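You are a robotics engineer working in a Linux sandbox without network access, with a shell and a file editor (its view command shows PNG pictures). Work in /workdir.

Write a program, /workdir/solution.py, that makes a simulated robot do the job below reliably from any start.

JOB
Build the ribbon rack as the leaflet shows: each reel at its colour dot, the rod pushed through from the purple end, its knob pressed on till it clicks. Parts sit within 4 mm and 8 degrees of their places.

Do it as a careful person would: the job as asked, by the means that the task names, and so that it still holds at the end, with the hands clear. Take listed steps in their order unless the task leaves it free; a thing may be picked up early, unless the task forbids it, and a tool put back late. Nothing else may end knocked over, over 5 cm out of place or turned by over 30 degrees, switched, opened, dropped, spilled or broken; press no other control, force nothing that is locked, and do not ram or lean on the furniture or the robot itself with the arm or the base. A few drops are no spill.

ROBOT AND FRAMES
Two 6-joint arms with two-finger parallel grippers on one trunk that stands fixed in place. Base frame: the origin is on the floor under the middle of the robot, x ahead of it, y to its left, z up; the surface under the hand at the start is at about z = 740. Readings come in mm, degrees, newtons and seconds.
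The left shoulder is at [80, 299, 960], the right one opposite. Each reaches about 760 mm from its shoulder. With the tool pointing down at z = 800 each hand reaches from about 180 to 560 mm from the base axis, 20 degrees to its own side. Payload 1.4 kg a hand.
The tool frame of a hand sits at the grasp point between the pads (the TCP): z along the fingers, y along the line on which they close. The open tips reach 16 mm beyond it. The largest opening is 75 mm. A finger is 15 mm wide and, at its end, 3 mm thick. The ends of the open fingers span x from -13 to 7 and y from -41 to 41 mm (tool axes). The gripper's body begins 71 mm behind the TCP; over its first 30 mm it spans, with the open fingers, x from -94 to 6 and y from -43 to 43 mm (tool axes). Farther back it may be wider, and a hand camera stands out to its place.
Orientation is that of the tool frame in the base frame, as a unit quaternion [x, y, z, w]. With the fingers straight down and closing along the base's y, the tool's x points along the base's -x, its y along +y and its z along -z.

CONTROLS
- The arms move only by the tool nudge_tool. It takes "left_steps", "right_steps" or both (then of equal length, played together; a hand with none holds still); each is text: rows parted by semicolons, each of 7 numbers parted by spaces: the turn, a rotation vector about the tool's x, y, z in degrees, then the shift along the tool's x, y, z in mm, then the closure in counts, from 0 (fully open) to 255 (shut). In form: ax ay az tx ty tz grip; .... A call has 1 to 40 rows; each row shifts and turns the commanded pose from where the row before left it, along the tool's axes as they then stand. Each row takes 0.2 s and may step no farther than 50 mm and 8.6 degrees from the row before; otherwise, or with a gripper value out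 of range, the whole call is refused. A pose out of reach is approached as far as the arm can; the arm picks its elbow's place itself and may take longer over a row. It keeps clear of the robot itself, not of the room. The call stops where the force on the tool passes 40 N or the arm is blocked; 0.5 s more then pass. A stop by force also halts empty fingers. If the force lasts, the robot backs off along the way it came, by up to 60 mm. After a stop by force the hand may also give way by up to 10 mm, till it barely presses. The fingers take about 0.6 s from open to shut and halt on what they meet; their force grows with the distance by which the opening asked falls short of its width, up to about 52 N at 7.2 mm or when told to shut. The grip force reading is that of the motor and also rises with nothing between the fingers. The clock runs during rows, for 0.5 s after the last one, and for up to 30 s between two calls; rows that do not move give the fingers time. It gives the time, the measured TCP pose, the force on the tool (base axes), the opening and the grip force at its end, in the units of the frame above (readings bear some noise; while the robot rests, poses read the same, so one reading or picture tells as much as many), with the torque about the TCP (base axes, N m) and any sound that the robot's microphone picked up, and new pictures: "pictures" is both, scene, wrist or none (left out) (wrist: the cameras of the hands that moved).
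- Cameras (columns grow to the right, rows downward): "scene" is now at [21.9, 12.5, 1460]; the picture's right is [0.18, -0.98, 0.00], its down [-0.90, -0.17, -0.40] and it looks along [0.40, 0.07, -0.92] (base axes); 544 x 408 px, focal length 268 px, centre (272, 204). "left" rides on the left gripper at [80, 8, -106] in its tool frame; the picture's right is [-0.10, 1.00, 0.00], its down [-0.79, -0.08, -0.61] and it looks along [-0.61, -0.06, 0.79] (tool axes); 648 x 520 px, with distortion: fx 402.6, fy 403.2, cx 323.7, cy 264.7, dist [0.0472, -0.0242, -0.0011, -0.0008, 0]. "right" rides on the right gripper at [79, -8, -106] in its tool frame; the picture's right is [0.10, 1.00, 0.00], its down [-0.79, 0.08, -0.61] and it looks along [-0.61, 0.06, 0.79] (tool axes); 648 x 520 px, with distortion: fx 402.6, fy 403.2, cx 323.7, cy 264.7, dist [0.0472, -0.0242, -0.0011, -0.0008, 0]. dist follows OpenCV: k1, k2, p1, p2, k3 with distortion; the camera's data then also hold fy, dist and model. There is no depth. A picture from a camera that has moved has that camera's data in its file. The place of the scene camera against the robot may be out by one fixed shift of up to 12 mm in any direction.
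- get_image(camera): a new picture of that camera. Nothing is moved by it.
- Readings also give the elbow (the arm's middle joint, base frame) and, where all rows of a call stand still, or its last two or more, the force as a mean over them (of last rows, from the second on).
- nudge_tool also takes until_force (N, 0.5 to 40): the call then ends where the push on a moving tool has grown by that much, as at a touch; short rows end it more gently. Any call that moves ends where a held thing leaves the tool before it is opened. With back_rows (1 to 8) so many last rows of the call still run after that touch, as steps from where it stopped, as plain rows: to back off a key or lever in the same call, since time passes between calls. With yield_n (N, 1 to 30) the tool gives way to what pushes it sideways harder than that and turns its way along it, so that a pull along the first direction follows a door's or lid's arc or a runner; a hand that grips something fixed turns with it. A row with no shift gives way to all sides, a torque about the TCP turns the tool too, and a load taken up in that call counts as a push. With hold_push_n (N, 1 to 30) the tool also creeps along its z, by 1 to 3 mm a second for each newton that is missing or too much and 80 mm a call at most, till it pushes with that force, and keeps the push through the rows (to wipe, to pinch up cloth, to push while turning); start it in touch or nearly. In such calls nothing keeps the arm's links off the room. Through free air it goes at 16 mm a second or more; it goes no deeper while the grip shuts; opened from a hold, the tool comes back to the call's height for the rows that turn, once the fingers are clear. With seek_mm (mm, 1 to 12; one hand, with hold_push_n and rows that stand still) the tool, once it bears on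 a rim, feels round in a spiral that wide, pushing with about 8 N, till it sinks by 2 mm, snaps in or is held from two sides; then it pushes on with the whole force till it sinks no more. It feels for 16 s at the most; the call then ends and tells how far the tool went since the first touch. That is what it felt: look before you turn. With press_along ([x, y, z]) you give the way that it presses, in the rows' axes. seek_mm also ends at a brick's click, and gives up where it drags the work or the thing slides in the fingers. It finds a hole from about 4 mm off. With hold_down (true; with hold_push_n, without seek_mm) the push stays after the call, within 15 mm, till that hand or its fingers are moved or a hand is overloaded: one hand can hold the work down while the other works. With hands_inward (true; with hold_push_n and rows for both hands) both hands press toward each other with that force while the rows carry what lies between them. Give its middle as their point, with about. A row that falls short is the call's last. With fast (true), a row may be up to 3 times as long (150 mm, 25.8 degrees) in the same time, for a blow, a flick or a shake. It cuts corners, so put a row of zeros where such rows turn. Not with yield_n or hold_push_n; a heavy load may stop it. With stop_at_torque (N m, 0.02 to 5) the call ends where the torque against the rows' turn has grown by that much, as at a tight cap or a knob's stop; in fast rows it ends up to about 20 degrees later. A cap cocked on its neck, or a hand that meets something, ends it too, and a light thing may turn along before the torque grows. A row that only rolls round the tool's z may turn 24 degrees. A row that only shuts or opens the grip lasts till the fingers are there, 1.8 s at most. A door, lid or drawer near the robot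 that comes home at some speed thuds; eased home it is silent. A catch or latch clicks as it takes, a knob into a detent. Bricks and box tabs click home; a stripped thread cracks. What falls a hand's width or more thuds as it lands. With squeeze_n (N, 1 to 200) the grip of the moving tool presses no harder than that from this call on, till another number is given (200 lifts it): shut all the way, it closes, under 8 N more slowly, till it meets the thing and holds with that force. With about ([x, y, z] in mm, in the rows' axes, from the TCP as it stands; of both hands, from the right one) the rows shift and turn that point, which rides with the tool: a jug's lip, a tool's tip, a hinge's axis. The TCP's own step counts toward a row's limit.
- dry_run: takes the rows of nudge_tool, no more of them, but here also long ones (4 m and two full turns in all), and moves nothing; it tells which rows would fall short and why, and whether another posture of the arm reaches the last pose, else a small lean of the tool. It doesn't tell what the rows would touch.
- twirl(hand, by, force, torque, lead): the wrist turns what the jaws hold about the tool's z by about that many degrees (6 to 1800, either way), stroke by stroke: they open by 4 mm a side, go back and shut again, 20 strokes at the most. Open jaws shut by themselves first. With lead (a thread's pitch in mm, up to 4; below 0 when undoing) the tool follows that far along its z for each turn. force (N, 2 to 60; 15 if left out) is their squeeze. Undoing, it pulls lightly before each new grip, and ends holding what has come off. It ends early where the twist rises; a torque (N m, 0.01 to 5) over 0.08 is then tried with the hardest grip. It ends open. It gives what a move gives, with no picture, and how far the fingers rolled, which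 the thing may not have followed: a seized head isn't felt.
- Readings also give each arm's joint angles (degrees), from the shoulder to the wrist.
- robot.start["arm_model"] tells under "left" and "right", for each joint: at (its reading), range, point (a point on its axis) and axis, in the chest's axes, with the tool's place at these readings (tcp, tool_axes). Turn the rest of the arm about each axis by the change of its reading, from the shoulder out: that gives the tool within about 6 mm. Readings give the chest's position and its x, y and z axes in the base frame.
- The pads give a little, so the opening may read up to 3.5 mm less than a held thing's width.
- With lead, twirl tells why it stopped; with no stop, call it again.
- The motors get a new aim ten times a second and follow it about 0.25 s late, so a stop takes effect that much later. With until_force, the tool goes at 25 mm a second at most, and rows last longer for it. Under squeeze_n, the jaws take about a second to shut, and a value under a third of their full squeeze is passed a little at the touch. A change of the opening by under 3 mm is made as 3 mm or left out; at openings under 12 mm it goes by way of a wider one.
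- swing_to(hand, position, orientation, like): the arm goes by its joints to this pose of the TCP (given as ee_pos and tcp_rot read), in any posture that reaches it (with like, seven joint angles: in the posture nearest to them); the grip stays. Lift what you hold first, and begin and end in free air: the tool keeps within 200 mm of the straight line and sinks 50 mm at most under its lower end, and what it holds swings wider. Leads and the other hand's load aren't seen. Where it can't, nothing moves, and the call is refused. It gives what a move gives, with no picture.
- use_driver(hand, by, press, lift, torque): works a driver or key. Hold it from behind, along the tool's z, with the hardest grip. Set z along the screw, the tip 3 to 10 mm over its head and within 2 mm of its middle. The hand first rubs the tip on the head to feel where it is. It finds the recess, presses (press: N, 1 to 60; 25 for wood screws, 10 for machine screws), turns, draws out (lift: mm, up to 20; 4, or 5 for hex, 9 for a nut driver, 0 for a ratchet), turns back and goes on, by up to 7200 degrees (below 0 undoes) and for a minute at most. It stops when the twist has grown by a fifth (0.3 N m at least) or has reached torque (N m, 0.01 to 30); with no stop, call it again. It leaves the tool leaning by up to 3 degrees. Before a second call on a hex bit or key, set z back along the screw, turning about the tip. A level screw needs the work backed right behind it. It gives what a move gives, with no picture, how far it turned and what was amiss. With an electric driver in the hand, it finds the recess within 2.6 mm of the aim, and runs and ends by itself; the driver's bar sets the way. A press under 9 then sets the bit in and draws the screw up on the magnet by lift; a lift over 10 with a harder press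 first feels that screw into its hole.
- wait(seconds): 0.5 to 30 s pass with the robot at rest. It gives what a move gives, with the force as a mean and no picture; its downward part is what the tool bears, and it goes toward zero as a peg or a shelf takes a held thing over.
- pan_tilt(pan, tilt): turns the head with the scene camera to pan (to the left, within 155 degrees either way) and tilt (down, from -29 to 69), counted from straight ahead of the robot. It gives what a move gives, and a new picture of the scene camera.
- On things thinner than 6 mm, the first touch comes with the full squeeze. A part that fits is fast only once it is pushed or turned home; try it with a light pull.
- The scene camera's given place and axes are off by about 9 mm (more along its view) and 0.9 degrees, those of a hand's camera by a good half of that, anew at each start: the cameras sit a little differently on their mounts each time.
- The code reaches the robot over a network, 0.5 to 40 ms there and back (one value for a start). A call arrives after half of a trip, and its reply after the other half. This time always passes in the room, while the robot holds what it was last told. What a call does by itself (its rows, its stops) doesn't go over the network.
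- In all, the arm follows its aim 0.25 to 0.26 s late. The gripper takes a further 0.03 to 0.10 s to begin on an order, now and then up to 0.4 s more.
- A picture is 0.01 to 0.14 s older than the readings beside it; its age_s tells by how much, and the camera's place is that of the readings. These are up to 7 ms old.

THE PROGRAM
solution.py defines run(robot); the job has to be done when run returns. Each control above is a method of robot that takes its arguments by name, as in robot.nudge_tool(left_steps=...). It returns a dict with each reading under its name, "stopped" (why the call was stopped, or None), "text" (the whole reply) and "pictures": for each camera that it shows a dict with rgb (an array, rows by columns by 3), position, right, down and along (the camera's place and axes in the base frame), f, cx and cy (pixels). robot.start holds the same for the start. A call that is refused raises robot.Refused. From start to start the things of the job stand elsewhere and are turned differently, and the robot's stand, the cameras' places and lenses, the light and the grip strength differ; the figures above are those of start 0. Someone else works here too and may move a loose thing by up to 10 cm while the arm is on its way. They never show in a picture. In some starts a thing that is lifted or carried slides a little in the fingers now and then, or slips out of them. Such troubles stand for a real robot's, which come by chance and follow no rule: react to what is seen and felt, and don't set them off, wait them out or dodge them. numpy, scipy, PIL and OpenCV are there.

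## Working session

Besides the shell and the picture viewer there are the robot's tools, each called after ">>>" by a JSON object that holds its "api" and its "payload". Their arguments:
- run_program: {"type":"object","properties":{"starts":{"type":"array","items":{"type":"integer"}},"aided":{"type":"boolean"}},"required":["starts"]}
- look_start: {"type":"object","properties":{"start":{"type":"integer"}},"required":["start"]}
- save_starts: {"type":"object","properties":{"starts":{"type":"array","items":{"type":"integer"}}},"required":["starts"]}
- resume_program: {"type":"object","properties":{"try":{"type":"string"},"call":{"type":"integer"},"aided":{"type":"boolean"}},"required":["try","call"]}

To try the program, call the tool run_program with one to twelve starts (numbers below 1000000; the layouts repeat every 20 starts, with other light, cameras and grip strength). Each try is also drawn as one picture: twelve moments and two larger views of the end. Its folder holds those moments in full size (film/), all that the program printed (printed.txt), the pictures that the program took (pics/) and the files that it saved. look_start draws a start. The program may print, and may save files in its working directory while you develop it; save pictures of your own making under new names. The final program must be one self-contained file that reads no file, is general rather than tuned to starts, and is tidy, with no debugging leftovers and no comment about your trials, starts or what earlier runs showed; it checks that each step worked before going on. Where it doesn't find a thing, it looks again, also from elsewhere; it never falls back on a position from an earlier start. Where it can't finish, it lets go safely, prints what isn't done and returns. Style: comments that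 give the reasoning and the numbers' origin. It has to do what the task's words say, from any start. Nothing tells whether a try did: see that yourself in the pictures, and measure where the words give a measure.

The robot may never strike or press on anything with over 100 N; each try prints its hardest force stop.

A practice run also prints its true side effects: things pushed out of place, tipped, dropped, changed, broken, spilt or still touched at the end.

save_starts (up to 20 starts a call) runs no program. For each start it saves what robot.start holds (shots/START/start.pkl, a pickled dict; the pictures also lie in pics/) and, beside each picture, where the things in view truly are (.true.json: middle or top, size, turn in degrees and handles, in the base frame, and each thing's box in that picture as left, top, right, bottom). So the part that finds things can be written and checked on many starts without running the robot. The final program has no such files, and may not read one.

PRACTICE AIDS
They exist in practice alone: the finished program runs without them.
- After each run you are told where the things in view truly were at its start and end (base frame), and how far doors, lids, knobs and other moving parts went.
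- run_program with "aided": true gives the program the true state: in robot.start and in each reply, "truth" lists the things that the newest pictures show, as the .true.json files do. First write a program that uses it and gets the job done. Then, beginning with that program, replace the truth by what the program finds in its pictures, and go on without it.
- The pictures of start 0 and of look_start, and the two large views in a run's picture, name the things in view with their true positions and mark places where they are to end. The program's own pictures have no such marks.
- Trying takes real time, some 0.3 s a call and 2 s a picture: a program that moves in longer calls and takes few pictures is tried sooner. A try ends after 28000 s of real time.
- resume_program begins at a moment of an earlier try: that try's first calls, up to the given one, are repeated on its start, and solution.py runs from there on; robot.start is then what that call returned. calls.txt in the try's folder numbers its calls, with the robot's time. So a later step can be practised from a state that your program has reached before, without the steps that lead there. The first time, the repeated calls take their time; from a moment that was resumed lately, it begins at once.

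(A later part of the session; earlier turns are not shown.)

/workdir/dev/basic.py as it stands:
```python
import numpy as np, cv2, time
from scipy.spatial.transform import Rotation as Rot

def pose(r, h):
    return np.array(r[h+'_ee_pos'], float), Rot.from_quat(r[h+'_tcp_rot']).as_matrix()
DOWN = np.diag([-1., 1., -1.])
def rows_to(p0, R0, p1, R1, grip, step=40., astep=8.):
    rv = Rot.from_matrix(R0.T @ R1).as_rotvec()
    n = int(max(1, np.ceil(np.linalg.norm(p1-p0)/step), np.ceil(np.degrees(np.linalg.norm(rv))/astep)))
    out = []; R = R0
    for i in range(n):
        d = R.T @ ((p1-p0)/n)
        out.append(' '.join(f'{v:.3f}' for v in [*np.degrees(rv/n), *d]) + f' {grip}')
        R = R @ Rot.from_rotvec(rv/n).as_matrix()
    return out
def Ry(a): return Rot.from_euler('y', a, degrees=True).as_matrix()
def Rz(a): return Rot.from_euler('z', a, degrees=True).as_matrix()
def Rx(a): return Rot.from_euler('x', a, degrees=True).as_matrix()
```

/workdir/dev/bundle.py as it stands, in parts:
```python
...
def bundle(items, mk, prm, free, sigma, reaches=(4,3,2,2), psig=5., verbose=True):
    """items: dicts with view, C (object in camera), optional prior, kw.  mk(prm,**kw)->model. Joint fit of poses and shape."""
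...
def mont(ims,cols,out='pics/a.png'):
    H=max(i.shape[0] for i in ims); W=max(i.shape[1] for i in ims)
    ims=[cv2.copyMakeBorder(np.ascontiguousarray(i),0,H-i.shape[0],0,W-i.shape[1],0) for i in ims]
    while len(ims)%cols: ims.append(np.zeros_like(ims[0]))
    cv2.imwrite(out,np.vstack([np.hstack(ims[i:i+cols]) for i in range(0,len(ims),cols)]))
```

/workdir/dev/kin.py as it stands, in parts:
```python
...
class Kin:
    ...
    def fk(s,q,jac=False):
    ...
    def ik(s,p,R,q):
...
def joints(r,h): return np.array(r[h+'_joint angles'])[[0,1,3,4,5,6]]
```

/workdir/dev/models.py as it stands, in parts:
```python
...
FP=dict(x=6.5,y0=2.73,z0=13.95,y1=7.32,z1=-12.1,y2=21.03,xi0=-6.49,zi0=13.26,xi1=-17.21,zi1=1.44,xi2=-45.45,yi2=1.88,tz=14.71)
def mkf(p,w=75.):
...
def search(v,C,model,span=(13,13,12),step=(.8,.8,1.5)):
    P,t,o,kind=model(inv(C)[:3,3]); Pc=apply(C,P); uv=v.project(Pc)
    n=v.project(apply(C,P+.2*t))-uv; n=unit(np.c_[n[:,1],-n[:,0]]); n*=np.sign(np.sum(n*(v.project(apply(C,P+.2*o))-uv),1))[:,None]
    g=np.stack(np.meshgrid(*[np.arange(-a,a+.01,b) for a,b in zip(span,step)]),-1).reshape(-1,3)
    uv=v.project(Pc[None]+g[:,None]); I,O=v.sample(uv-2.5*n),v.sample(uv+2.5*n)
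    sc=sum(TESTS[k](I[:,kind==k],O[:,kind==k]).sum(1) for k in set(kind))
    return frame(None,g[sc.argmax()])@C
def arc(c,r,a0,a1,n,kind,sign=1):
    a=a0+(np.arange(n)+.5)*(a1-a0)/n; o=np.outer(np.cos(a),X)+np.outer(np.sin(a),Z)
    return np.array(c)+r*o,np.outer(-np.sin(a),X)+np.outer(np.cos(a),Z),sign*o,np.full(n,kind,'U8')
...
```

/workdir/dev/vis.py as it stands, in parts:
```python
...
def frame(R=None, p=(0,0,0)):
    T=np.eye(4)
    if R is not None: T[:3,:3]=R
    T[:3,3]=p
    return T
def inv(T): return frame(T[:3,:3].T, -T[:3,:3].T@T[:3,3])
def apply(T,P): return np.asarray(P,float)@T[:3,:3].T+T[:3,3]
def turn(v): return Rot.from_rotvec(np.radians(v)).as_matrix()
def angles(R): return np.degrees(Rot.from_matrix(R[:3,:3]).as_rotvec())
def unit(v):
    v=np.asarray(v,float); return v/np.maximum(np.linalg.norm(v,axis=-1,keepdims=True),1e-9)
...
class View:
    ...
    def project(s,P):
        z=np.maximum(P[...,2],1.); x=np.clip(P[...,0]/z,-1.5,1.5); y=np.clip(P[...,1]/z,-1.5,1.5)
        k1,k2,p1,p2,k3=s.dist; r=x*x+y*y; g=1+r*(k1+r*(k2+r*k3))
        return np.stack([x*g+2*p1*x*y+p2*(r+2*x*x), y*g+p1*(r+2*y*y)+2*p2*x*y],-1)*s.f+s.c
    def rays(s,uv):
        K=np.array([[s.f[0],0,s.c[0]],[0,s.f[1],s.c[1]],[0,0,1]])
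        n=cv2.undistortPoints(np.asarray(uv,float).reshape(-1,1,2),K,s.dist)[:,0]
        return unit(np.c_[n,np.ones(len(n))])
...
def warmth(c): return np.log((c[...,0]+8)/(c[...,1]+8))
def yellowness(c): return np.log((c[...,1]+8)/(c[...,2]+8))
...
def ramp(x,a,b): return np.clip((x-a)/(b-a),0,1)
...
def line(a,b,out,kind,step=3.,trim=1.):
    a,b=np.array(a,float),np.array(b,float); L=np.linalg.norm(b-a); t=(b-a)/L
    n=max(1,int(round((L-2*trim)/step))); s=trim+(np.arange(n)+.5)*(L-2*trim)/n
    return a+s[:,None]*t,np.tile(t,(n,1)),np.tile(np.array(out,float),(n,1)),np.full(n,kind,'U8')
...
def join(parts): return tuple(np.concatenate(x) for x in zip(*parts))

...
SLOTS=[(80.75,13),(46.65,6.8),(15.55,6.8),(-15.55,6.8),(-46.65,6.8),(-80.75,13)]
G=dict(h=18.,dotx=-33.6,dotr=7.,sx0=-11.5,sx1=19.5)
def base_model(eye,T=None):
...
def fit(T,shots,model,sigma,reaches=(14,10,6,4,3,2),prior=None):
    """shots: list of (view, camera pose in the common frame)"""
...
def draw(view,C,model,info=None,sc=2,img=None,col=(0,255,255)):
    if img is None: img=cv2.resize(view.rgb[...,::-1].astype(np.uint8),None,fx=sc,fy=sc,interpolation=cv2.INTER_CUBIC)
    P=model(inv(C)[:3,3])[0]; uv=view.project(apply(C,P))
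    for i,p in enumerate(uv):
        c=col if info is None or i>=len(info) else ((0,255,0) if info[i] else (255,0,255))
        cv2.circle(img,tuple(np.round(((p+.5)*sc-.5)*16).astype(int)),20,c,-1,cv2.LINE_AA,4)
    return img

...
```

>>> {"api": "run_program", "payload": {"starts": [0,1,3], "aided": true}}

```text
start 0: the program ran to its end; ended at 77 s after 44 calls; force stops 0; side effects: none; picture: runs/006_start0/film.png
truly, at the start (base frame, mm): rack divider middle [228.0, -170.0, 777.0], turned -90.0 degrees; end plate middle [228.0, -220.0, 777.0], turned -90.0 degrees; rack divider middle [228.0, -270.0, 777.0], turned -90.0 degrees; rack divider middle [328.0, -170.0, 777.0], turned -90.0 degrees; rack divider middle [328.0, -220.0, 777.0], turned -90.0 degrees; end plate middle [328.0, -270.0, 777.0], turned -90.0 degrees; ribbon reel middle [238.0, 265.0, 776.0], turned 179.0 degrees; ribbon reel middle [343.0, 265.0, 776.0], turned 178.0 degrees; ribbon reel middle [238.0, 315.0, 776.0], turned 179.0 degrees; ribbon reel middle [343.0, 315.0, 776.0], turned 178.0 degrees; ribbon reel middle [238.0, 215.0, 776.0], turned 178.0 degrees; rack rod middle [443.0, 7.0, 766.0], turned 0.0 degrees; end knob middle [443.0, 193.0, 759.0], turned -93.0 degrees; rack base middle [309.0, 35.0, 761.0], turned -90.0 degrees; ribbon project board middle [323.0, 20.0, 753.0], turned -90.0 degrees; leaflet middle [614.0, 42.0, 873.0], turned -92.0 degrees
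truly, at the end (base frame, mm): rack divider middle [228.0, -170.0, 777.0], turned -90.0 degrees; end plate middle [228.0, -220.0, 777.0], turned -90.0 degrees; rack divider middle [228.0, -270.0, 777.0], turned -90.0 degrees; rack divider middle [328.0, -170.0, 777.0], turned -90.0 degrees; rack divider middle [328.0, -220.0, 777.0], turned -90.0 degrees; end plate middle [328.0, -270.0, 777.0], turned -90.0 degrees; ribbon reel middle [343.0, 265.0, 776.0], turned 178.0 degrees; ribbon reel middle [343.0, 315.0, 776.0], turned 178.0 degrees; ribbon reel middle [238.0, 215.0, 776.0], turned 178.0 degrees; rack rod middle [443.0, 7.0, 766.0], turned 0.0 degrees; end knob middle [443.0, 193.0, 759.0], turned -93.0 degrees; rack base middle [309.0, 35.0, 761.0], turned -90.0 degrees; ribbon project board middle [323.0, 20.0, 753.0], turned -90.0 degrees; leaflet middle [614.0, 42.0, 873.0], turned -92.0 degrees

start 1: the program ran to its end; ended at 81 s after 44 calls; force stops 0; side effects: none; picture: runs/006_start1/film.png
truly, at the start (base frame, mm): rack divider middle [328.0, -120.0, 777.0], turned -90.0 degrees; end plate middle [328.0, -170.0, 777.0], turned -90.0 degrees; rack divider middle [328.0, -220.0, 777.0], turned -90.0 degrees; rack divider middle [428.0, -170.0, 777.0], turned -90.0 degrees; end plate middle [428.0, -220.0, 777.0], turned -90.0 degrees; ribbon reel middle [338.0, 315.0, 776.0], turned 179.0 degrees; ribbon reel middle [443.0, 315.0, 776.0], turned 178.0 degrees; ribbon reel middle [338.0, 365.0, 776.0], turned 179.0 degrees; ribbon reel middle [443.0, 365.0, 776.0], turned 178.0 degrees; ribbon reel middle [338.0, 265.0, 776.0], turned 178.0 degrees; rack rod middle [543.0, 57.0, 766.0], turned 0.0 degrees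; end knob middle [543.0, 243.0, 759.0], turned -93.0 degrees; rack base middle [409.0, 85.0, 761.0], turned -90.0 degrees; ribbon project board middle [423.0, 70.0, 753.0], turned -90.0 degrees
truly, at the end (base frame, mm): rack divider middle [328.0, -120.0, 777.0], turned -90.0 degrees; end plate middle [328.0, -170.0, 777.0], turned -90.0 degrees; rack divider middle [328.0, -220.0, 777.0], turned -90.0 degrees; rack divider middle [428.0, -120.0, 777.0], turned -90.0 degrees; rack divider middle [428.0, -170.0, 777.0], turned -90.0 degrees; end plate middle [428.0, -220.0, 777.0], turned -90.0 degrees; ribbon reel middle [338.0, 315.0, 776.0], turned 179.0 degrees; ribbon reel middle [443.0, 315.0, 776.0], turned 178.0 degrees; ribbon reel middle [338.0, 365.0, 776.0], turned 179.0 degrees; ribbon reel middle [443.0, 365.0, 776.0], turned 178.0 degrees; ribbon reel middle [338.0, 265.0, 776.0], turned 178.0 degrees; rack rod middle [543.0, 57.0, 766.0], turned 0.0 degrees; end knob middle [543.0, 243.0, 759.0], turned -93.0 degrees; rack base middle [409.0, 85.0, 761.0], turned -90.0 degrees; ribbon project board middle [423.0, 70.0, 753.0], turned -90.0 degrees; leaflet middle [742.0, 126.0, 873.0], turned -81.0 degrees

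start 3: the program ran to its end; ended at 82 s after 44 calls; force stops 0; side effects: none; picture: runs/006_start3/film.png
truly, at the start (base frame, mm): rack divider middle [378.0, -170.0, 777.0], turned -90.0 degrees; end plate middle [378.0, -220.0, 777.0], turned -90.0 degrees; rack divider middle [378.0, -270.0, 777.0], turned -90.0 degrees; rack divider middle [478.0, -170.0, 777.0], turned -90.0 degrees; rack divider middle [478.0, -220.0, 777.0], turned -90.0 degrees; end plate middle [478.0, -270.0, 777.0], turned -90.0 degrees; ribbon reel middle [388.0, 265.0, 776.0], turned 179.0 degrees; ribbon reel middle [493.0, 265.0, 776.0], turned 178.0 degrees; ribbon reel middle [388.0, 315.0, 776.0], turned 179.0 degrees; ribbon reel middle [493.0, 315.0, 776.0], turned 178.0 degrees; ribbon reel middle [388.0, 215.0, 776.0], turned 178.0 degrees; rack rod middle [593.0, 7.0, 766.0], turned 0.0 degrees; end knob middle [593.0, 193.0, 759.0], turned -93.0 degrees; rack base middle [459.0, 35.0, 761.0], turned -90.0 degrees; ribbon project board middle [473.0, 20.0, 753.0], turned -90.0 degrees
truly, at the end (base frame, mm): rack divider middle [378.0, -170.0, 777.0], turned -90.0 degrees; end plate middle [378.0, -220.0, 777.0], turned -90.0 degrees; rack divider middle [378.0, -270.0, 777.0], turned -90.0 degrees; rack divider middle [478.0, -170.0, 777.0], turned -90.0 degrees; rack divider middle [478.0, -220.0, 777.0], turned -90.0 degrees; end plate middle [478.0, -270.0, 777.0], turned -90.0 degrees; ribbon reel middle [388.0, 265.0, 776.0], turned 179.0 degrees; ribbon reel middle [493.0, 265.0, 776.0], turned 178.0 degrees; ribbon reel middle [388.0, 315.0, 776.0], turned 179.0 degrees; ribbon reel middle [388.0, 215.0, 776.0], turned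 178.0 degrees; rack rod middle [593.0, 7.0, 766.0], turned 0.0 degrees; end knob middle [593.0, 193.0, 759.0], turned -93.0 degrees; rack base middle [459.0, 35.0, 761.0], turned -90.0 degrees; ribbon project board middle [473.0, 20.0, 753.0], turned -90.0 degrees; leaflet middle [800.0, 95.0, 873.0], turned -78.0 degrees
```

```bash
cd /workdir && cat >> dev/models.py <<'EOF'
from scipy.optimize import least_squares
def dot_blobs(v):
    rgb=cv2.GaussianBlur(v.rgb,(0,0),.8); a,b=warmth(rgb),yellowness(rgb); out=[]
    for k,m in {2:(a>.6)&(b<.3)&(rgb[...,0]>70),0:(a<-.25)&(b>.15),-1:(b<-.3)&(a<.0),-2:(b<-.3)&(a>.15)}.items():
        n,lab,st,cen=cv2.connectedComponentsWithStats(m.astype(np.uint8))
        out+=[(k,cen[i],st[i,4]) for i in range(1,n) if st[i,4]>25]
    return out
def find_base(v,Tc,z=766):
    bl=[]
    for k,uv,area in dot_blobs(v):
        d=Tc[:3,:3]@v.rays(uv)[0]
        if d[2]>-.2: continue
        t=(z-Tc[2,3])/d[2]; c=v.rays(uv)[0][2]; mm=area*t*t/v.f.prod()*c**3/-d[2]
        if 50<mm<300: bl.append((k,uv,Tc[:3,3]+t*d))
    best=None
    for i,(k1,u1,p1) in enumerate(bl):
        for k2,u2,p2 in bl:
            if k2>=k1 or abs(np.linalg.norm(p1-p2)/(31.1*(k1-k2))-1)>.25: continue
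            y=(p1-p2)/(k1-k2); use=[b for b in bl if np.linalg.norm(p2+y*(b[0]-k2)-b[2])<6]
            if best is None or len(use)>len(best[0]): best=(use,p2-y*k2,unit(y))
    if best is None: return None
    use,g,y=best; x=np.cross(y,Z); T0=frame(np.array([x,y,Z]).T,g+33.6*x)
    A=[[G['dotx'],31.1*b[0],0] for b in use]; B=[b[1] for b in use]; C=inv(Tc)@T0
    x=least_squares(lambda x: np.r_[(v.project(apply(C@frame(turn(x[3:]),x[:3]),A))-B).ravel(),x/[15,15,15,2,2,5]],np.zeros(6),loss='soft_l1').x
    return T0@frame(turn(x[3:]),x[:3])
def mount(pic,r,h):
    v=View(pic); T=frame(Rot.from_quat(r[h+'_tcp_rot']).as_matrix(),r[h+'_ee_pos']); C0=inv(v.T)@T; w=r[h+'_gripper_width']
    it=dict(view=v,C=search(v,C0,mkf(FP,w)),prior=C0,at=1,kw=dict(w=w))
    bundle([it],mkf,FP,[],[3.5,3.5,6,.3,.3,.3],(5,3,2),verbose=False)
    return it['C']@inv(C0)   # true camera = given camera @ inv(this)
EOF
cat > dev/t9.py <<'EOF'
import pickle,sys,time; sys.path.insert(0,'dev')
from kin import *; from basic import pose; from models import *
np.set_printoptions(suppress=True,linewidth=200,precision=2)
data={}; items=[]
for s in (0,1,3):
    B,st,log=pickle.load(open(f'runs/006_start{s}/log.pkl','rb'))
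    M={h:mount(st['pictures'][h],st,h) for h in ('left','right')}
    for tag,h,p,R,r in log:
        if not r['pictures']: continue
        v=View(r['pictures'][h]); Tc=v.T@inv(M[h]); T=find_base(v,Tc)
        if T is None: print('none',s,h); continue
        T,info=fit(T,[(v,Tc)],base_model,[20,20,20,5,5,5],reaches=(20,14,10,6,4,3,2))
        if info['share']<.5: print(s,h,info['share'],info['rms']); continue
        items.append(dict(view=v,C=inv(Tc)@T,s=s,h=h,B=B,Tc=Tc,q=joints(r,h),tool=frame(pose(r,h)[1],pose(r,h)[0]),st=st,cmd=frame(R,p)))
import vis
def mkb(p):
    def model(eye):
        vis.G.update(p); vis.SLOTS[:]=[(p['ye'],p['we']),(46.65*p['k'],p['wd']),(15.55*p['k'],p['wd']),(-15.55*p['k'],p['wd']),(-46.65*p['k'],p['wd']),(-p['ye'],p['we'])]
        return base_model(eye)
    return model
prm=dict(G,ye=80.75,we=13.,wd=6.8,k=1.)
bundle(items,mkb,prm,list(prm),[20,20,20,5,5,5],(3,2))
for it in items: it['true']=frame(None,it['B'])@inv(it['Tc']@it['C'])@it['tool']; del it['view']; it['st']={k:v for k,v in it['st'].items() if k!='pictures'}
pickle.dump(items,open('dev/cal.pkl','wb')); print(len(items))
EOF
time python3 dev/t9.py
```

```text
rms 0.18 good [0.96, 0.91, 0.99, 0.9, 0.78, 0.91, 0.98, 0.92, 0.94, 0.99, 0.97, 1.0]
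h=17.45(0.05), dotx=-33.50(0.03), dotr=6.87(0.01), sx0=-11.69(0.03), sx1=19.52(0.02), ye=80.64(0.01), we=12.83(0.02), wd=6.85(0.01), k=1.00(0.00)
120
real	0m31.269s
user	0m26.471s
sys	0m6.070s
```

```bash
cd /workdir && cat > dev/t10.py <<'EOF'
import pickle,sys,time; sys.path.insert(0,'dev')
from kin import *; from vis import *
from scipy.optimize import least_squares
np.set_printoptions(suppress=True,linewidth=200,precision=2)
items=pickle.load(open('dev/cal.pkl','rb'))
def torque(K,q):
    # gravity moments of unit masses at elbow, wrist and hand
    p,R,J=K.fk(q,True); hand=p+R@[-43,0,-110]
    A=J[3:].T; Jp=J[:3].T*180/np.pi
    th=Jp[:,2]+np.cross(A,hand-p)[:,2]
    q2=q.copy(); 
    w=np.array([0,264*np.sin(np.radians(q[1])),0,0,0,0])
    return -th/300
for s in (0,1,3):
  for h in ('right','left'):
    its=[i for i in items if i['s']==s and i['h']==h]; K=Kin(its[0]['st'],h)
    for i in its: i['qq']=K.ik(i['tool'][:3,3],i['tool'][:3,:3],i['q']); i['tq']=torque(K,i['qq']); i['lag']=K.ik(i['cmd'][:3,3],i['cmd'][:3,:3],i['q'])-i['qq']
    def res(x,mode):
        out=[]
        for i in its:
            q=i['qq']+x[:6]*(mode>0)+(x[6:12]*i['tq'] if mode>1 else 0)+(x[18:24]*np.sign(i['lag']) if mode>3 else 0); p,R=K.fk(q); T=frame(R,p)
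            if mode>2: T=T@frame(turn(x[15:18]),x[12:15])
            out.append(np.r_[T[:3,3]-i['true'][:3,3],3*angles(T[:3,:3]@i['true'][:3,:3].T)])
        return np.r_[np.ravel(out),x*.3]
    print(s,h)
    for mode in range(5):
        x=least_squares(res,np.zeros(24),args=(mode,)).x; r=res(x,mode)[:-24].reshape(-1,6)/[1,1,1,3,3,3]
        print('  ',mode,np.sqrt((r**2).mean(0)),x[:6*mode])
EOF
time python3 dev/t10.py
```

```text
0 right
   0 [1.67 5.76 3.15 1.27 0.6  0.71] []
   1 [0.81 1.26 1.05 0.17 0.25 0.14] [-0.56  0.36  0.23  0.73  0.09  0.13]
   2 [0.87 0.89 0.79 0.16 0.19 0.15] [-0.54  1.74  0.47  0.75  0.1   0.18  0.   -1.01 -0.44  3.1  -0.76  0.02]
   3 [0.62 0.72 0.72 0.13 0.15 0.14] [-0.63  0.82  0.58  0.6  -0.01  0.34  0.   -0.68 -0.01  2.78  0.69 -0.   -1.12  0.83  1.21  0.22  0.12 -0.3 ]
   4 [0.66 0.54 0.63 0.1  0.1  0.12] [-0.65  0.76  0.46  0.56  0.02  0.31  0.   -0.52  0.11  2.16  0.71 -0.03 -1.03  0.73  0.29  0.17  0.06 -0.26 -0.1  -0.05  0.05  0.03 -0.07 -0.08]
0 left
   0 [2.89 1.01 0.84 0.76 1.43 1.81] []
   1 [1.01 0.75 0.69 0.26 0.24 0.22] [ 0.63 -1.23  1.69 -1.43  0.94  2.4 ]
   2 [0.8  0.81 0.62 0.23 0.2  0.22] [ 0.64 -0.99  2.68 -1.49  1.04  2.42  0.   -0.21 -1.21  3.13  3.21  0.08]
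   3 [0.77 0.55 0.49 0.18 0.17 0.23] [ 0.44 -0.67  2.57 -1.7   0.95  1.6   0.   -0.19 -1.13  2.78  1.65  0.09  1.04 -1.28 -1.94 -0.   -0.15 -0.62]
   4 [0.72 0.53 0.47 0.19 0.16 0.17] [ 0.44 -0.66  2.39 -1.67  0.92  1.6   0.   -0.16 -0.98  2.59  0.8   0.    1.14 -1.28 -2.   -0.01 -0.18 -0.62 -0.07  0.    0.   -0.02 -0.07 -0.13]
1 right
   0 [2.73 8.38 4.83 2.15 1.86 3.66] []
   1 [0.96 1.03 1.04 0.18 0.16 0.14] [-0.93  0.68 -0.19  1.06 -1.29 -4.65]
   2 [0.84 0.88 0.73 0.18 0.19 0.14] [-0.93  2.4  -0.88  1.07 -1.4  -4.63 -0.   -1.09  0.6   1.12 -2.83  0.05]
   3 [0.71 0.74 0.82 0.14 0.15 0.14] [-0.84  2.1  -0.83  1.51 -1.33 -2.81  0.   -1.04  0.37  1.86 -0.14  0.04 -0.93 -1.41  2.56  0.01 -0.14 -1.72]
   4 [0.6  0.54 0.59 0.1  0.09 0.1 ] [-0.9   1.62 -0.41  1.3  -1.25 -2.82  0.   -0.5  -0.08  1.31  1.23 -0.03 -0.79 -1.4  -0.06 -0.07 -0.24 -1.74 -0.14 -0.07  0.03  0.02 -0.06 -0.11]
1 left
   0 [7.62 9.24 4.45 3.55 3.55 0.38] []
   1 [1.54 2.8  3.41 0.32 0.38 0.23] [ 1.54 -4.11  5.04 -5.52 -0.24  1.86]
   2 [1.39 2.12 0.91 0.63 0.38 0.27] [ 1.52 -7.58  8.99 -5.8  -0.09  1.82  0.    2.75 -4.3   3.21  9.37  0.27]
   3 [1.53 1.81 0.89 0.6  0.44 0.3 ] [ 1.5  -6.39  9.05 -5.92 -0.24  0.98 -0.    2.21 -4.34  1.03  6.37  0.28 -0.6  -0.14 -3.24 -0.05 -0.36 -0.87]
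   4 [1.51 1.73 0.88 0.58 0.42 0.27] [ 1.55 -6.12  9.9  -6.01 -0.28  0.91 -0.    1.9  -5.34  3.37  4.34  0.22 -0.66  0.03 -2.5  -0.07 -0.35 -0.93  0.08  0.05 -0.04  0.11 -0.03 -0.15]
3 right
   0 [1.29 2.46 2.22 2.62 1.29 1.61] []
   1 [1.03 1.14 1.06 0.18 0.19 0.16] [ 0.74  0.47 -0.16  0.35  2.38 -1.54]
   2 [0.95 1.02 0.75 0.15 0.22 0.15] [ 0.74  2.02 -1.06  0.36  2.29 -1.52 -0.   -0.99  0.81  1.08 -2.48  0.07]
   3 [0.84 0.94 0.81 0.11 0.21 0.16] [ 0.77  1.61 -1.06  0.58  2.24 -0.91 -0.   -0.88  0.91  0.89 -1.09  0.05 -0.85 -0.45  1.61  0.12 -0.08 -0.57]
   4 [0.62 0.61 0.58 0.09 0.14 0.11] [ 0.71  1.6  -0.18  0.48  2.31 -1.    0.   -0.6  -0.16 -0.38  0.25 -0.04 -0.51 -0.66 -1.16  0.07 -0.17 -0.49 -0.18 -0.07  0.   -0.02 -0.08 -0.14]
3 left
   0 [ 3.26 13.61  5.37  3.47  3.32  1.64] []
   1 [1.39 2.58 2.26 0.3  0.27 0.19] [-1.33  2.71 -3.33  4.72  0.03 -3.08]
   2 [0.87 1.93 0.86 0.55 0.24 0.2 ] [-1.32  5.78 -6.5   4.8  -0.13 -3.04  0.   -2.04  3.14  1.48 -7.52  0.07]
   3 [0.78 1.69 0.94 0.53 0.28 0.18] [-1.17  4.34 -6.47  4.95  0.01 -1.84 -0.   -1.57  3.31  3.68 -4.45  0.03 -0.87  0.99  4.85  0.    0.31  1.08]
   4 [0.57 1.3  0.66 0.43 0.26 0.22] [-1.2   4.56 -7.37  4.83  0.05 -1.93  0.   -1.47  4.43  0.45 -2.72 -0.12 -0.86  1.18  1.63 -0.01  0.23  1.03 -0.24 -0.07  0.03 -0.06 -0.12 -0.08]
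real	0m21.991s
user	0m22.099s
sys	0m0.080s
```

```bash
cd /workdir && cat > dev/t11.py <<'EOF'
import pickle,sys,time; sys.path.insert(0,'dev')
from kin import *; from vis import *
from scipy.optimize import least_squares
np.set_printoptions(suppress=True,linewidth=200,precision=2)
items=pickle.load(open('dev/cal.pkl','rb'))
for s,h in [(1,'left'),(3,'left'),(1,'right')]:
    its=[i for i in items if i['s']==s and i['h']==h]; K=Kin(its[0]['st'],h)
    print(s,h)
    for i in sorted(its,key=lambda i:i['q'][2]):
        q=K.ik(i['tool'][:3,3],i['tool'][:3,:3],i['q']); qt=K.ik(i['true'][:3,3],i['true'][:3,:3],q)
        print(q.round(0),qt-q,(i['true'][:3,3]-i['tool'][:3,3]).round(1),angles(i['true'][:3,:3]@i['tool'][:3,:3].T).round(1))
    if s==3: break
EOF
time python3 dev/t11.py
```

```text
1 left
[25. 46. 63. 75. 79.  2.] [ 0.65 -6.4  10.29 -9.48 -0.68  1.2 ] [-4.2 -6.2 -1.3] [-2.8 -4.6  0.5]
[ 42.  41.  75.  64.  97. -51.] [ 1.67 -4.3   6.61 -6.92 -0.28  2.3 ] [ -8.5 -11.1   0.5] [-3.6 -3.3  0.6]
[ 33.  35.  83.  56.  85. -32.] [ 1.23 -4.62  6.64 -7.04 -0.35  1.72] [-5.5 -9.4  2.6] [-3.2 -3.7  0.4]
[25. 23. 88. 64. 84. 17.] [ 0.96 -5.3   6.65 -6.72 -0.4   1.6 ] [-4.8 -6.8  1.8] [-2.8 -4.4  0.6]
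[33. 20. 89. 65. 91. 41.] [ 1.54 -5.08  6.18 -6.26 -0.1   1.82] [-6.7 -8.6  2.9] [-3.2 -4.1  0.2]
[ 40.  29.  89.  55. 103.  32.] [ 1.33 -4.46  6.19 -6.41 -0.4   2.15] [-6.8 -9.2  1.9] [-3.9 -3.4  0.7]
[ 49.  20.  89.  64. 107. -25.] [ 2.21 -3.64  4.39 -4.87 -0.19  2.98] [-10.8 -11.8   0.5] [-4.2 -2.8  0.6]
[29. 24. 90. 59. 85. 38.] [ 1.19 -5.06  6.39 -6.5  -0.22  1.49] [-5.8 -7.3  3.5] [-2.9 -4.2  0.2]
[ 38.  26.  93.  51. 100.  14.] [ 1.55 -4.39  5.85 -6.22 -0.2   1.84] [-7.  -9.9  2.3] [-3.6 -3.6  0.2]
[38. 22. 95. 54. 98. 27.] [ 1.61 -4.44  5.61 -5.92 -0.38  1.77] [ -7.4 -10.1   2.7] [-3.7 -3.5  0. ]
[ 46.  29.  97.  44. 102. -48.] [ 1.68 -3.43  4.64 -5.46 -0.16  2.38] [ -8.4 -10.4   3. ] [-3.9 -2.8  0.6]
[ 33.  10. 101.  59.  95.  34.] [ 1.47 -4.91  5.13 -5.25 -0.3   1.77] [-6.3 -8.2  3.9] [-3.5 -3.9  0.2]
[ 48.  17. 104.  51. 111. -28.] [ 2.2  -3.39  4.01 -4.45 -0.14  2.99] [-10.4 -10.8   0.4] [-4.1 -2.7  0.5]
[ 32.  21. 109.  33.  90.  47.] [ 1.34 -4.46  5.6  -6.06 -0.04  1.38] [-6.5 -7.6  7. ] [-3.1 -3.9 -0.1]
[ 32.  17. 109.  39.  93.  33.] [ 1.39 -4.65  5.44 -5.74 -0.12  1.45] [-6.2 -7.9  5.7] [-3.2 -3.9 -0. ]
[ 44.  18. 112.  31. 110.  56.] [ 1.77 -3.71  4.33 -4.54  0.02  2.06] [-8.6 -9.2  6.9] [-3.7 -2.8  0. ]
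[ 52.   4. 119.  38. 111.   2.] [ 2.71 -3.52  3.22 -3.48  0.47  3.07] [-11.  -11.2   4.2] [-4.3 -2.4  0.1]
[ 37.  15. 120.  23. 101.   1.] [ 1.39 -4.11  4.68 -5.19 -0.23  1.63] [-6.3 -8.3  6.5] [-3.7 -3.4 -0. ]
[ 33.  -2. 121.  40.  94. -47.] [ 2.14 -4.88  3.95 -3.91  0.16  2.27] [-8.1 -9.4  7.3] [-3.4 -3.7 -0. ]
[ 42.   2. 127.  25. 103.  43.] [ 2.09 -4.27  3.8  -3.87  0.28  2.08] [-8.8 -9.   8.9] [-3.8 -3.  -0.2]
3 left
[ 35.  54.  51.  69.  85. -30.] [-0.78  5.34 -8.88  8.27  0.45 -2.49] [ 0.5 10.9 -2.9] [ 3.   3.4 -1.7]
[ 41.  47.  60.  67. 102.  33.] [-1.38  3.57 -5.56  6.04  0.17 -2.96] [ 2.7 15.  -2. ] [ 3.3  3.3 -1.5]
[35. 37. 62. 74. 91. 43.] [-0.96  3.55 -5.15  5.92  0.4  -2.97] [-0.4 12.3 -2.5] [ 3.   3.2 -2. ]
[ 48.  38.  63.  73. 107. -25.] [-1.48  3.09 -4.27  5.24  0.32 -3.  ] [ 5.7 13.9 -1.3] [ 4.   2.9 -1.4]
[28. 40. 63. 73. 84. 20.] [-0.73  3.74 -5.4   5.97  0.38 -2.42] [-1.1  9.8 -2.2] [ 2.3  3.4 -1.7]
[31. 40. 65. 67. 86. 41.] [-0.87  3.76 -5.32  6.25  0.38 -2.8 ] [-1.5 11.8 -4. ] [ 2.8  3.5 -1.9]
[ 39.  43.  67.  61. 100.  15.] [-1.21  3.31 -4.89  5.65  0.19 -3.09] [ 2.3 13.7 -2.4] [ 3.3  3.2 -1.8]
[35. 43. 67. 63. 96. -4.] [-1.24  3.7  -5.7   6.2   0.11 -2.66] [ 2.5 12.6 -1.4] [ 2.8  3.5 -1.4]
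[39. 38. 70. 63. 98. 28.] [-1.07  3.11 -4.26  5.45  0.33 -3.08] [ 0.4 13.7 -3. ] [ 3.5  3.3 -1.9]
[ 46.  45.  71.  55. 102. -48.] [-1.5   3.56 -5.13  6.08  0.12 -2.94] [ 5.6 13.8 -4.5] [ 3.9  3.3 -1.3]
[35. 26. 80. 64. 95. 36.] [-1.44  2.78 -3.07  4.52  0.09 -3.14] [ 0.5 14.3 -4.4] [ 3.   3.4 -1.6]
[ 47.  32.  82.  58. 111. -28.] [-1.66  2.83 -3.27  4.43  0.11 -3.24] [ 6.2 13.7 -3.4] [ 4.   3.2 -1.3]
[34. 35. 87. 41. 91. 49.] [-1.06  3.27 -4.28  5.67  0.05 -2.99] [-0.5 12.3 -7.9] [ 3.3  3.5 -1.8]
[34. 30. 89. 45. 93. 35.] [-1.1   3.1  -4.06  5.39  0.04 -3.09] [ 0.2 12.2 -5.5] [ 3.2  3.4 -1.9]
[ 44.  33.  91.  38. 110.  56.] [-1.69  2.82 -3.3   4.68 -0.25 -3.44] [ 3.  16.3 -8.5] [ 4.1  3.5 -1.5]
[ 45.  30.  94.  39. 108.  32.] [-1.82  2.62 -2.9   4.31 -0.37 -3.69] [ 4.  16.6 -7. ] [ 4.   3.3 -1.7]
[ 38.  28. 101.  29. 102.   3.] [-1.7   2.97 -3.37  4.67 -0.56 -3.23] [ 3.1 14.2 -7.8] [ 3.4  3.6 -1.5]
[ 51.  19. 102.  40. 110.   0.] [-2.14  2.21 -1.68  3.24 -0.42 -3.91] [ 6.4 16.8 -6.8] [ 4.3  2.8 -1.5]
[ 36.  13. 105.  42.  95. -45.] [-1.21  3.03 -2.8   4.17 -0.22 -2.9 ] [ 1.6  9.6 -7.4] [ 3.2  3.4 -1.6]
[ 43.  16. 111.  28. 103.  43.] [-1.97  2.56 -2.3   3.84 -0.75 -3.79] [ 2.9 15.6 -9.7] [ 3.9  3.2 -1.7]
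real	0m0.615s
user	0m0.703s
sys	0m0.097s
```

```bash
cd /workdir && cat > dev/t12.py <<'EOF'
import pickle,sys,time; sys.path.insert(0,'dev')
from kin import *; from vis import *
np.set_printoptions(suppress=True,linewidth=220,precision=2)
items=pickle.load(open('dev/cal.pkl','rb'))
def feats(K,q):
    p,R,J=K.fk(q,True); A=J[3:].T
    side=A[1]; fwd=np.cross(side,Z); H=np.array([fwd,side,Z]).T
    O=np.zeros((3,3))
    def axis(a,pt): return np.r_[np.cross(a,p-pt)*np.pi/180,a]
    hand=p+R@[-43,0,-110]; th=(J[2]*180/np.pi+np.cross(A,hand-p)[:,2])/300
    F=dict(joint=J,linkt=np.vstack([H,O]),linkr=np.vstack([O,H]),toolt=np.vstack([R,O]),toolr=np.vstack([O,R]),worldt=np.vstack([np.eye(3),O]),worldr=np.vstack([O,np.eye(3)]),
      sag=J*th, gain=J*(q-[35,35,85,55,90,0])/57, baser=np.array([axis(a,K.pt[0]) for a in (X,Y)]).T, baser1=np.array([axis(a,K.pt[1]) for a in (fwd,)]).T)
    return F
S=dict(joint=2,linkt=10,linkr=3,toolt=3,toolr=1,worldt=10,worldr=3,sag=1,gain=1,baser=1,baser1=1)
D={}
for s in (0,1,3):
  for h in ('right','left'):
    its=[i for i in items if i['s']==s and i['h']==h]; K=Kin(its[0]['st'],h)
    D[s,h]=[(feats(K,i['q']),np.r_[i['true'][:3,3]-i['tool'][:3,3],angles(i['true'][:3,:3]@i['tool'][:3,:3].T)]) for i in its]
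W=np.array([1,1,1,4,4,4])/.6
for use in ['joint','joint linkt','joint toolt','joint worldt','linkt linkr','joint linkr','joint linkt linkr','joint linkt toolt','joint linkt linkr toolt','joint linkt linkr toolt sag','joint linkt linkr toolt gain','joint worldt toolt','joint linkt toolt baser1','joint linkt linkr toolt toolr worldt']:
    use=use.split(); print(use); o=[]
    for k,d in D.items():
        A=np.vstack([np.hstack([F[u]*S[u] for u in use])*W[:,None] for F,e in d]); b=np.concatenate([e*W for F,e in d])
        x=np.linalg.solve(A.T@A+np.eye(A.shape[1]),A.T@b); r=(A@x-b).reshape(-1,6)/W
        o.append('%.2f/%.2f'%(np.sqrt((r[:,:3]**2).mean()),np.sqrt((r[:,3:]**2).mean())))
        if use==['joint','linkt','linkr','toolt']: print('     ',x*np.concatenate([[S[u]]*d[0][0][u].shape[1] for u in use]))
    print('   ',*o)
EOF
time python3 dev/t12.py
```

```text
['joint']
    1.06/0.19 0.82/0.24 1.00/0.16 2.75/0.30 1.09/0.17 2.15/0.24
['joint', 'linkt']
    0.87/0.19 0.73/0.18 0.88/0.16 1.59/0.17 0.98/0.15 1.40/0.17
['joint', 'toolt']
    0.88/0.19 0.63/0.22 0.86/0.16 2.60/0.30 1.00/0.18 2.05/0.23
['joint', 'worldt']
    0.78/0.19 0.75/0.19 0.75/0.16 0.57/0.17 0.85/0.15 0.75/0.17
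['linkt', 'linkr']
    1.20/0.18 0.88/0.21 1.58/0.54 2.13/0.20 1.40/0.27 2.06/0.23
['joint', 'linkr']
    0.87/0.18 0.76/0.16 0.94/0.16 2.31/0.16 1.02/0.14 1.84/0.17
['joint', 'linkt', 'linkr']
    0.82/0.18 0.68/0.16 0.85/0.16 1.52/0.16 0.93/0.14 1.39/0.16
['joint', 'linkt', 'toolt']
    0.70/0.18 0.61/0.18 0.74/0.16 0.96/0.18 0.88/0.15 0.91/0.17
['joint', 'linkt', 'linkr', 'toolt']
      [-0.88 -0.88  1.92  0.05 -0.62 -0.16  3.26  0.27  0.57 -0.72  0.26  0.   -1.18  0.9   1.33]
      [-0.02 -0.2   0.34 -0.81 -0.13  1.06 -2.8  -0.18 -2.53  1.02 -0.54  0.76  0.56 -1.02 -2.85]
      [-0.97 -0.12  1.01  1.81 -2.5  -4.72  6.49 -2.06  3.66 -1.1  -1.15 -0.27 -0.71  0.14  3.83]
      [  0.75   0.35  -2.12  -2.63  -1.14  -0.08 -21.46  -2.96 -13.42   0.41  -0.58   1.3   -1.53   0.17  -9.86]
      [ 0.31  0.1   0.93  1.82  0.87 -2.32  9.49  0.27  7.18 -1.32 -2.27 -0.68 -0.82  0.51  3.92]
      [-1.06 -0.77  2.3   3.49 -0.53 -1.55 15.93  1.76 12.4   0.73 -0.48 -1.11 -0.26  1.17 11.89]
    0.66/0.18 0.55/0.16 0.67/0.16 0.89/0.16 0.77/0.14 0.83/0.16
['joint', 'linkt', 'linkr', 'toolt', 'sag']
    0.62/0.14 0.54/0.14 0.66/0.14 0.83/0.16 0.75/0.13 0.79/0.16
['joint', 'linkt', 'linkr', 'toolt', 'gain']
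    0.59/0.13 0.54/0.14 0.64/0.15 0.75/0.15 0.73/0.13 0.66/0.13
['joint', 'worldt', 'toolt']
    0.67/0.19 0.63/0.18 0.71/0.16 0.50/0.17 0.80/0.15 0.63/0.17
['joint', 'linkt', 'toolt', 'baser1']
    0.68/0.18 0.55/0.17 0.71/0.16 0.90/0.18 0.77/0.15 0.91/0.17
['joint', 'linkt', 'linkr', 'toolt', 'toolr', 'worldt']
    0.58/0.15 0.54/0.16 0.64/0.13 0.40/0.16 0.70/0.13 0.56/0.16
real	0m0.496s
user	0m0.609s
sys	0m0.076s
```

```bash
cd /workdir
python3 - <<'EOF'
import pickle,cv2,numpy as np,sys
sys.path.insert(0,'dev')
from bundle import mont
log=pickle.load(open('runs/005_start0/log.pkl','rb'))
def g(i): return log[i][4]['pictures'][log[i][1]]['rgb'][::-1,::-1,::-1]
def z(im,x,y,w,h,s): return cv2.resize((255*(im[y:y+h,x:x+w]/255.)**.7).astype(np.uint8),None,fx=s,fy=s,interpolation=cv2.INTER_CUBIC)
a=cv2.imread('runs/002_start0/pics/014_right.png')[::-1,::-1]; b=cv2.imread('runs/002_start0/pics/011_left.png')[::-1,::-1]; c=cv2.imread('runs/002_start0/pics/013_left.png')[::-1,::-1]
mont([z(g(13),75,300,120,100,4),z(g(13),335,280,120,100,4),z(c,300,285,120,100,4),z(a,270,300,120,100,4),z(b,300,295,160,133,3),z(g(12),0,170,200,167,2.4)],3)
EOF
```

```text
(no output)
```

View /workdir/pics/a.png

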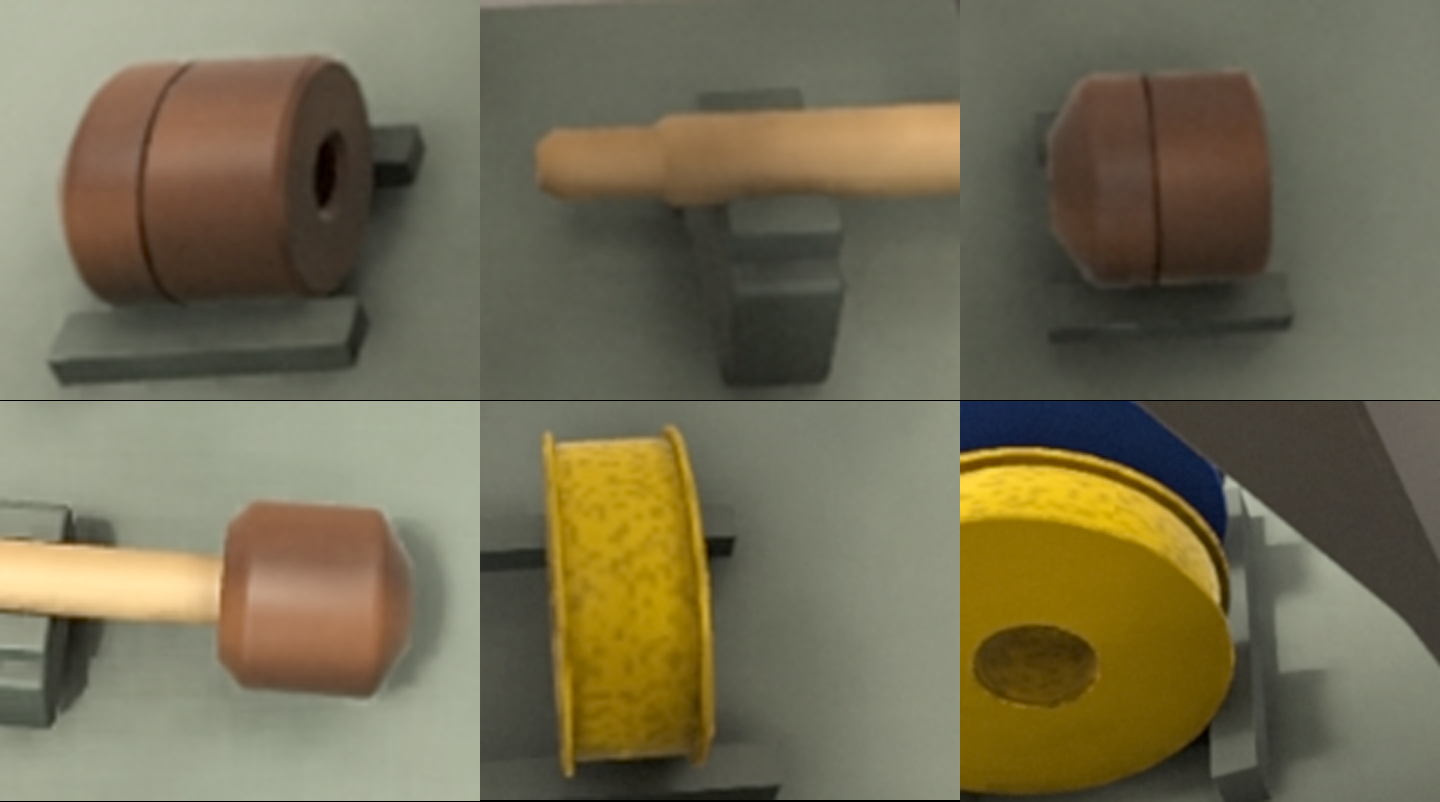

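```bash
cd /workdir && cat >> dev/models.py <<'EOF'
def colourfulness(c): return np.hypot(warmth(c),yellowness(c))
TESTS['reel']=lambda i,o: ramp(colourfulness(i),.3,.5)*ramp(np.hypot(warmth(i)-warmth(o),yellowness(i)-yellowness(o)),.15,.35)
def lathe(profile,kind,hole=None,keep=None):
    prof=np.array(profile,float)
    def model(eye):
        parts=[]; rho=np.hypot(eye[0],eye[2]); phi=np.arctan2(eye[2],eye[0])
        for y,r in prof:
            if r>0: parts.append(arc([0,y,0],r,phi,phi+2*np.pi,int(12+1.5*round(r)),kind))
        for (y0,r0),(y1,r1) in zip(prof,prof[1:]):
            if y1-y0<2: continue
            c=np.clip((r0+(r1-r0)/(y1-y0)*(eye[1]-y0))/rho,-1,1)
            for a in (phi+np.arccos(c),phi-np.arccos(c)):
                o=np.array([np.cos(a),0,np.sin(a)]); parts.append(line(r0*o+y0*Y,r1*o+y1*Y,o,kind,2+round((y1-y0)/80),.5))
        P,t,o,k=join(parts)
        ray=unit(P-eye); n=unit(np.cross(ray,t)); s=np.arange(-60,60,.7)
        def hits(Q):
            Q=Q[:,None]+s[:,None]*ray[:,None]
            return (np.hypot(Q[...,0],Q[...,2])<np.interp(Q[...,1],prof[:,0],prof[:,1],0,0)).any(1)
        key=(id(keep),tuple(eye.round(6)))
        if keep is not None and key in keep and len(keep[key][0])==len(P): a,b=keep[key]
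        else:
            a,b=hits(P+.12*n),hits(P-.4*n); a2,b2=hits(P+.4*n),hits(P-.12*n)
            a,b=~a&b,a2&~b2
            if keep is not None: keep[key]=(a,b)
        m=a|b; out=[(P[m],t[m],(n*np.where(a,1,-1)[:,None])[m],k[m])]
        if hole:
            for y,r in hole:
                if (eye[1]-y)*np.sign(y)>.35*np.linalg.norm(eye): out.append(arc([0,y,0],r,0,2*np.pi,16,'any'))
        return join(out)
    return model
EOF
cat > dev/t13.py <<'EOF'
import pickle,sys,time,json; sys.path.insert(0,'dev')
from basic import pose; from models import *
np.set_printoptions(suppress=True,linewidth=200,precision=2)
log=pickle.load(open('runs/005_start0/log.pkl','rb')); st=pickle.load(open('shots/0/start.pkl','rb'))
M={h:mount(st['pictures'][h],st,h) for h in ('left','right')}
def V(i): h=log[i][1]; v=View(log[i][4]['pictures'][h]); v.T=v.T@inv(M[h]); return v
def F(n):
    j=json.load(open(f'runs/002_start0/pics/{n}.json')); j['rgb']=cv2.imread(f'runs/002_start0/pics/{n}.png')[...,::-1]; v=View(j); v.T=v.T@inv(M[n[4:]]); return v
keep={}
def mkreel(p): return lathe([(-11,p['R']),(-11+p['f'],p['R']),(-10.99+p['f'],p['r']),(10.99-p['f'],p['r']),(11-p['f'],p['R']),(11,p['R'])],'reel',[(-11,p['h']),(11,p['h'])],keep)
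def mkknob(p): return lathe([(-11,p['r0']),(p['y1'],11),(p['y2'],11),(p['y3'],p['r3'])],'wood',[(-11,p['h'])],keep)
def mkrod(p): return lathe([(-104,p['r0']),(p['y1'],p['R']),(p['y2'],p['R']),(p['y3'],p['r3']),(p['y3']+.01,p['r']),(p['ys'],p['r']),(p['ys']+.8,p['rs']),(p['yc'],p['rs']),(104,p['rt'])],'wood',None,keep)
ims=[]
for mk,prm,free,obs in [(mkreel,dict(R=27.,f=1.5,r=25.,h=8.),'f r h',[(V(10),(343,265,776)),(F('011_left'),(343,265,776)),(F('011_left'),(343,315,776)),(V(9),(343,265,776)),(V(11),(343,265,776))]),
   (mkknob,dict(r0=10.,y1=-10.,y2=8.,y3=11.,r3=5.,h=3.5),'r0 y1 y2 y3 r3 h',[(v,(443,193,759)) for v in (V(11),V(12),V(13),F('013_left'),F('004_right'))]),
   (mkrod,dict(r0=4.,y1=-100.5,R=11.,y2=-85.,y3=-82.,r3=8.,r=4.,ys=91.,rs=3.2,yc=103.,rt=2.3),'r0 y1 R y2 y3 r3 r ys rs yc rt',[(v,(443,7,766)) for v in (V(6),V(7),V(13),F('014_right'),F('004_right'),F('005_right'),F('003_right'),F('013_left'))])]:
    items=[]
    for v,p in obs:
        C0=inv(v.T)@frame(None,p); items.append(dict(view=v,C=search(v,C0,mk(prm),(18,18,14),(1,1,2)),prior=C0))
    bundle(items,mk,prm,[],[8,8,8,2,2,2],(8,5),verbose=False)
    bundle(items,mk,prm,free.split(),[8,8,8,2,2,2],(4,3,2),psig=2)
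    for it in items[:3]:
        im=draw(it['view'],it['C'],mk(prm),it['good'],2.5); uv=it['view'].project(apply(it['C'],[0,(90 if it is items[2] else -90)*(mk==mkrod),0]))*2.5
        ims.append(cv2.getRectSubPix(im,(420,330),tuple(uv))[::-1,::-1])
mont(ims,3)
EOF
time python3 dev/t13.py
```

```text
rms 0.33 good [0.8, 0.86, 0.48, 0.93, 0.66]
f=1.29(0.16), r=25.48(0.11), h=7.85(0.13)
rms 0.32 good [0.97, 0.89, 0.93, 0.88, 0.9]
r0=10.27(0.27), y1=-10.55(0.16), y2=7.74(0.19), y3=11.32(0.31), r3=5.21(0.46), h=3.94(0.13)
rms 0.26 good [0.97, 0.75, 0.44, 0.76, 0.99, 0.95, 0.96, 0.25]
r0=4.56(0.39), y1=-100.39(0.24), R=10.71(0.09), y2=-85.96(0.29), y3=-82.46(0.24), r3=7.80(0.24), r=3.94(0.03), ys=92.10(0.27), rs=3.02(0.09), yc=102.55(0.32), rt=1.88(0.24)
real	0m15.275s
user	0m11.070s
sys	0m4.883s
```

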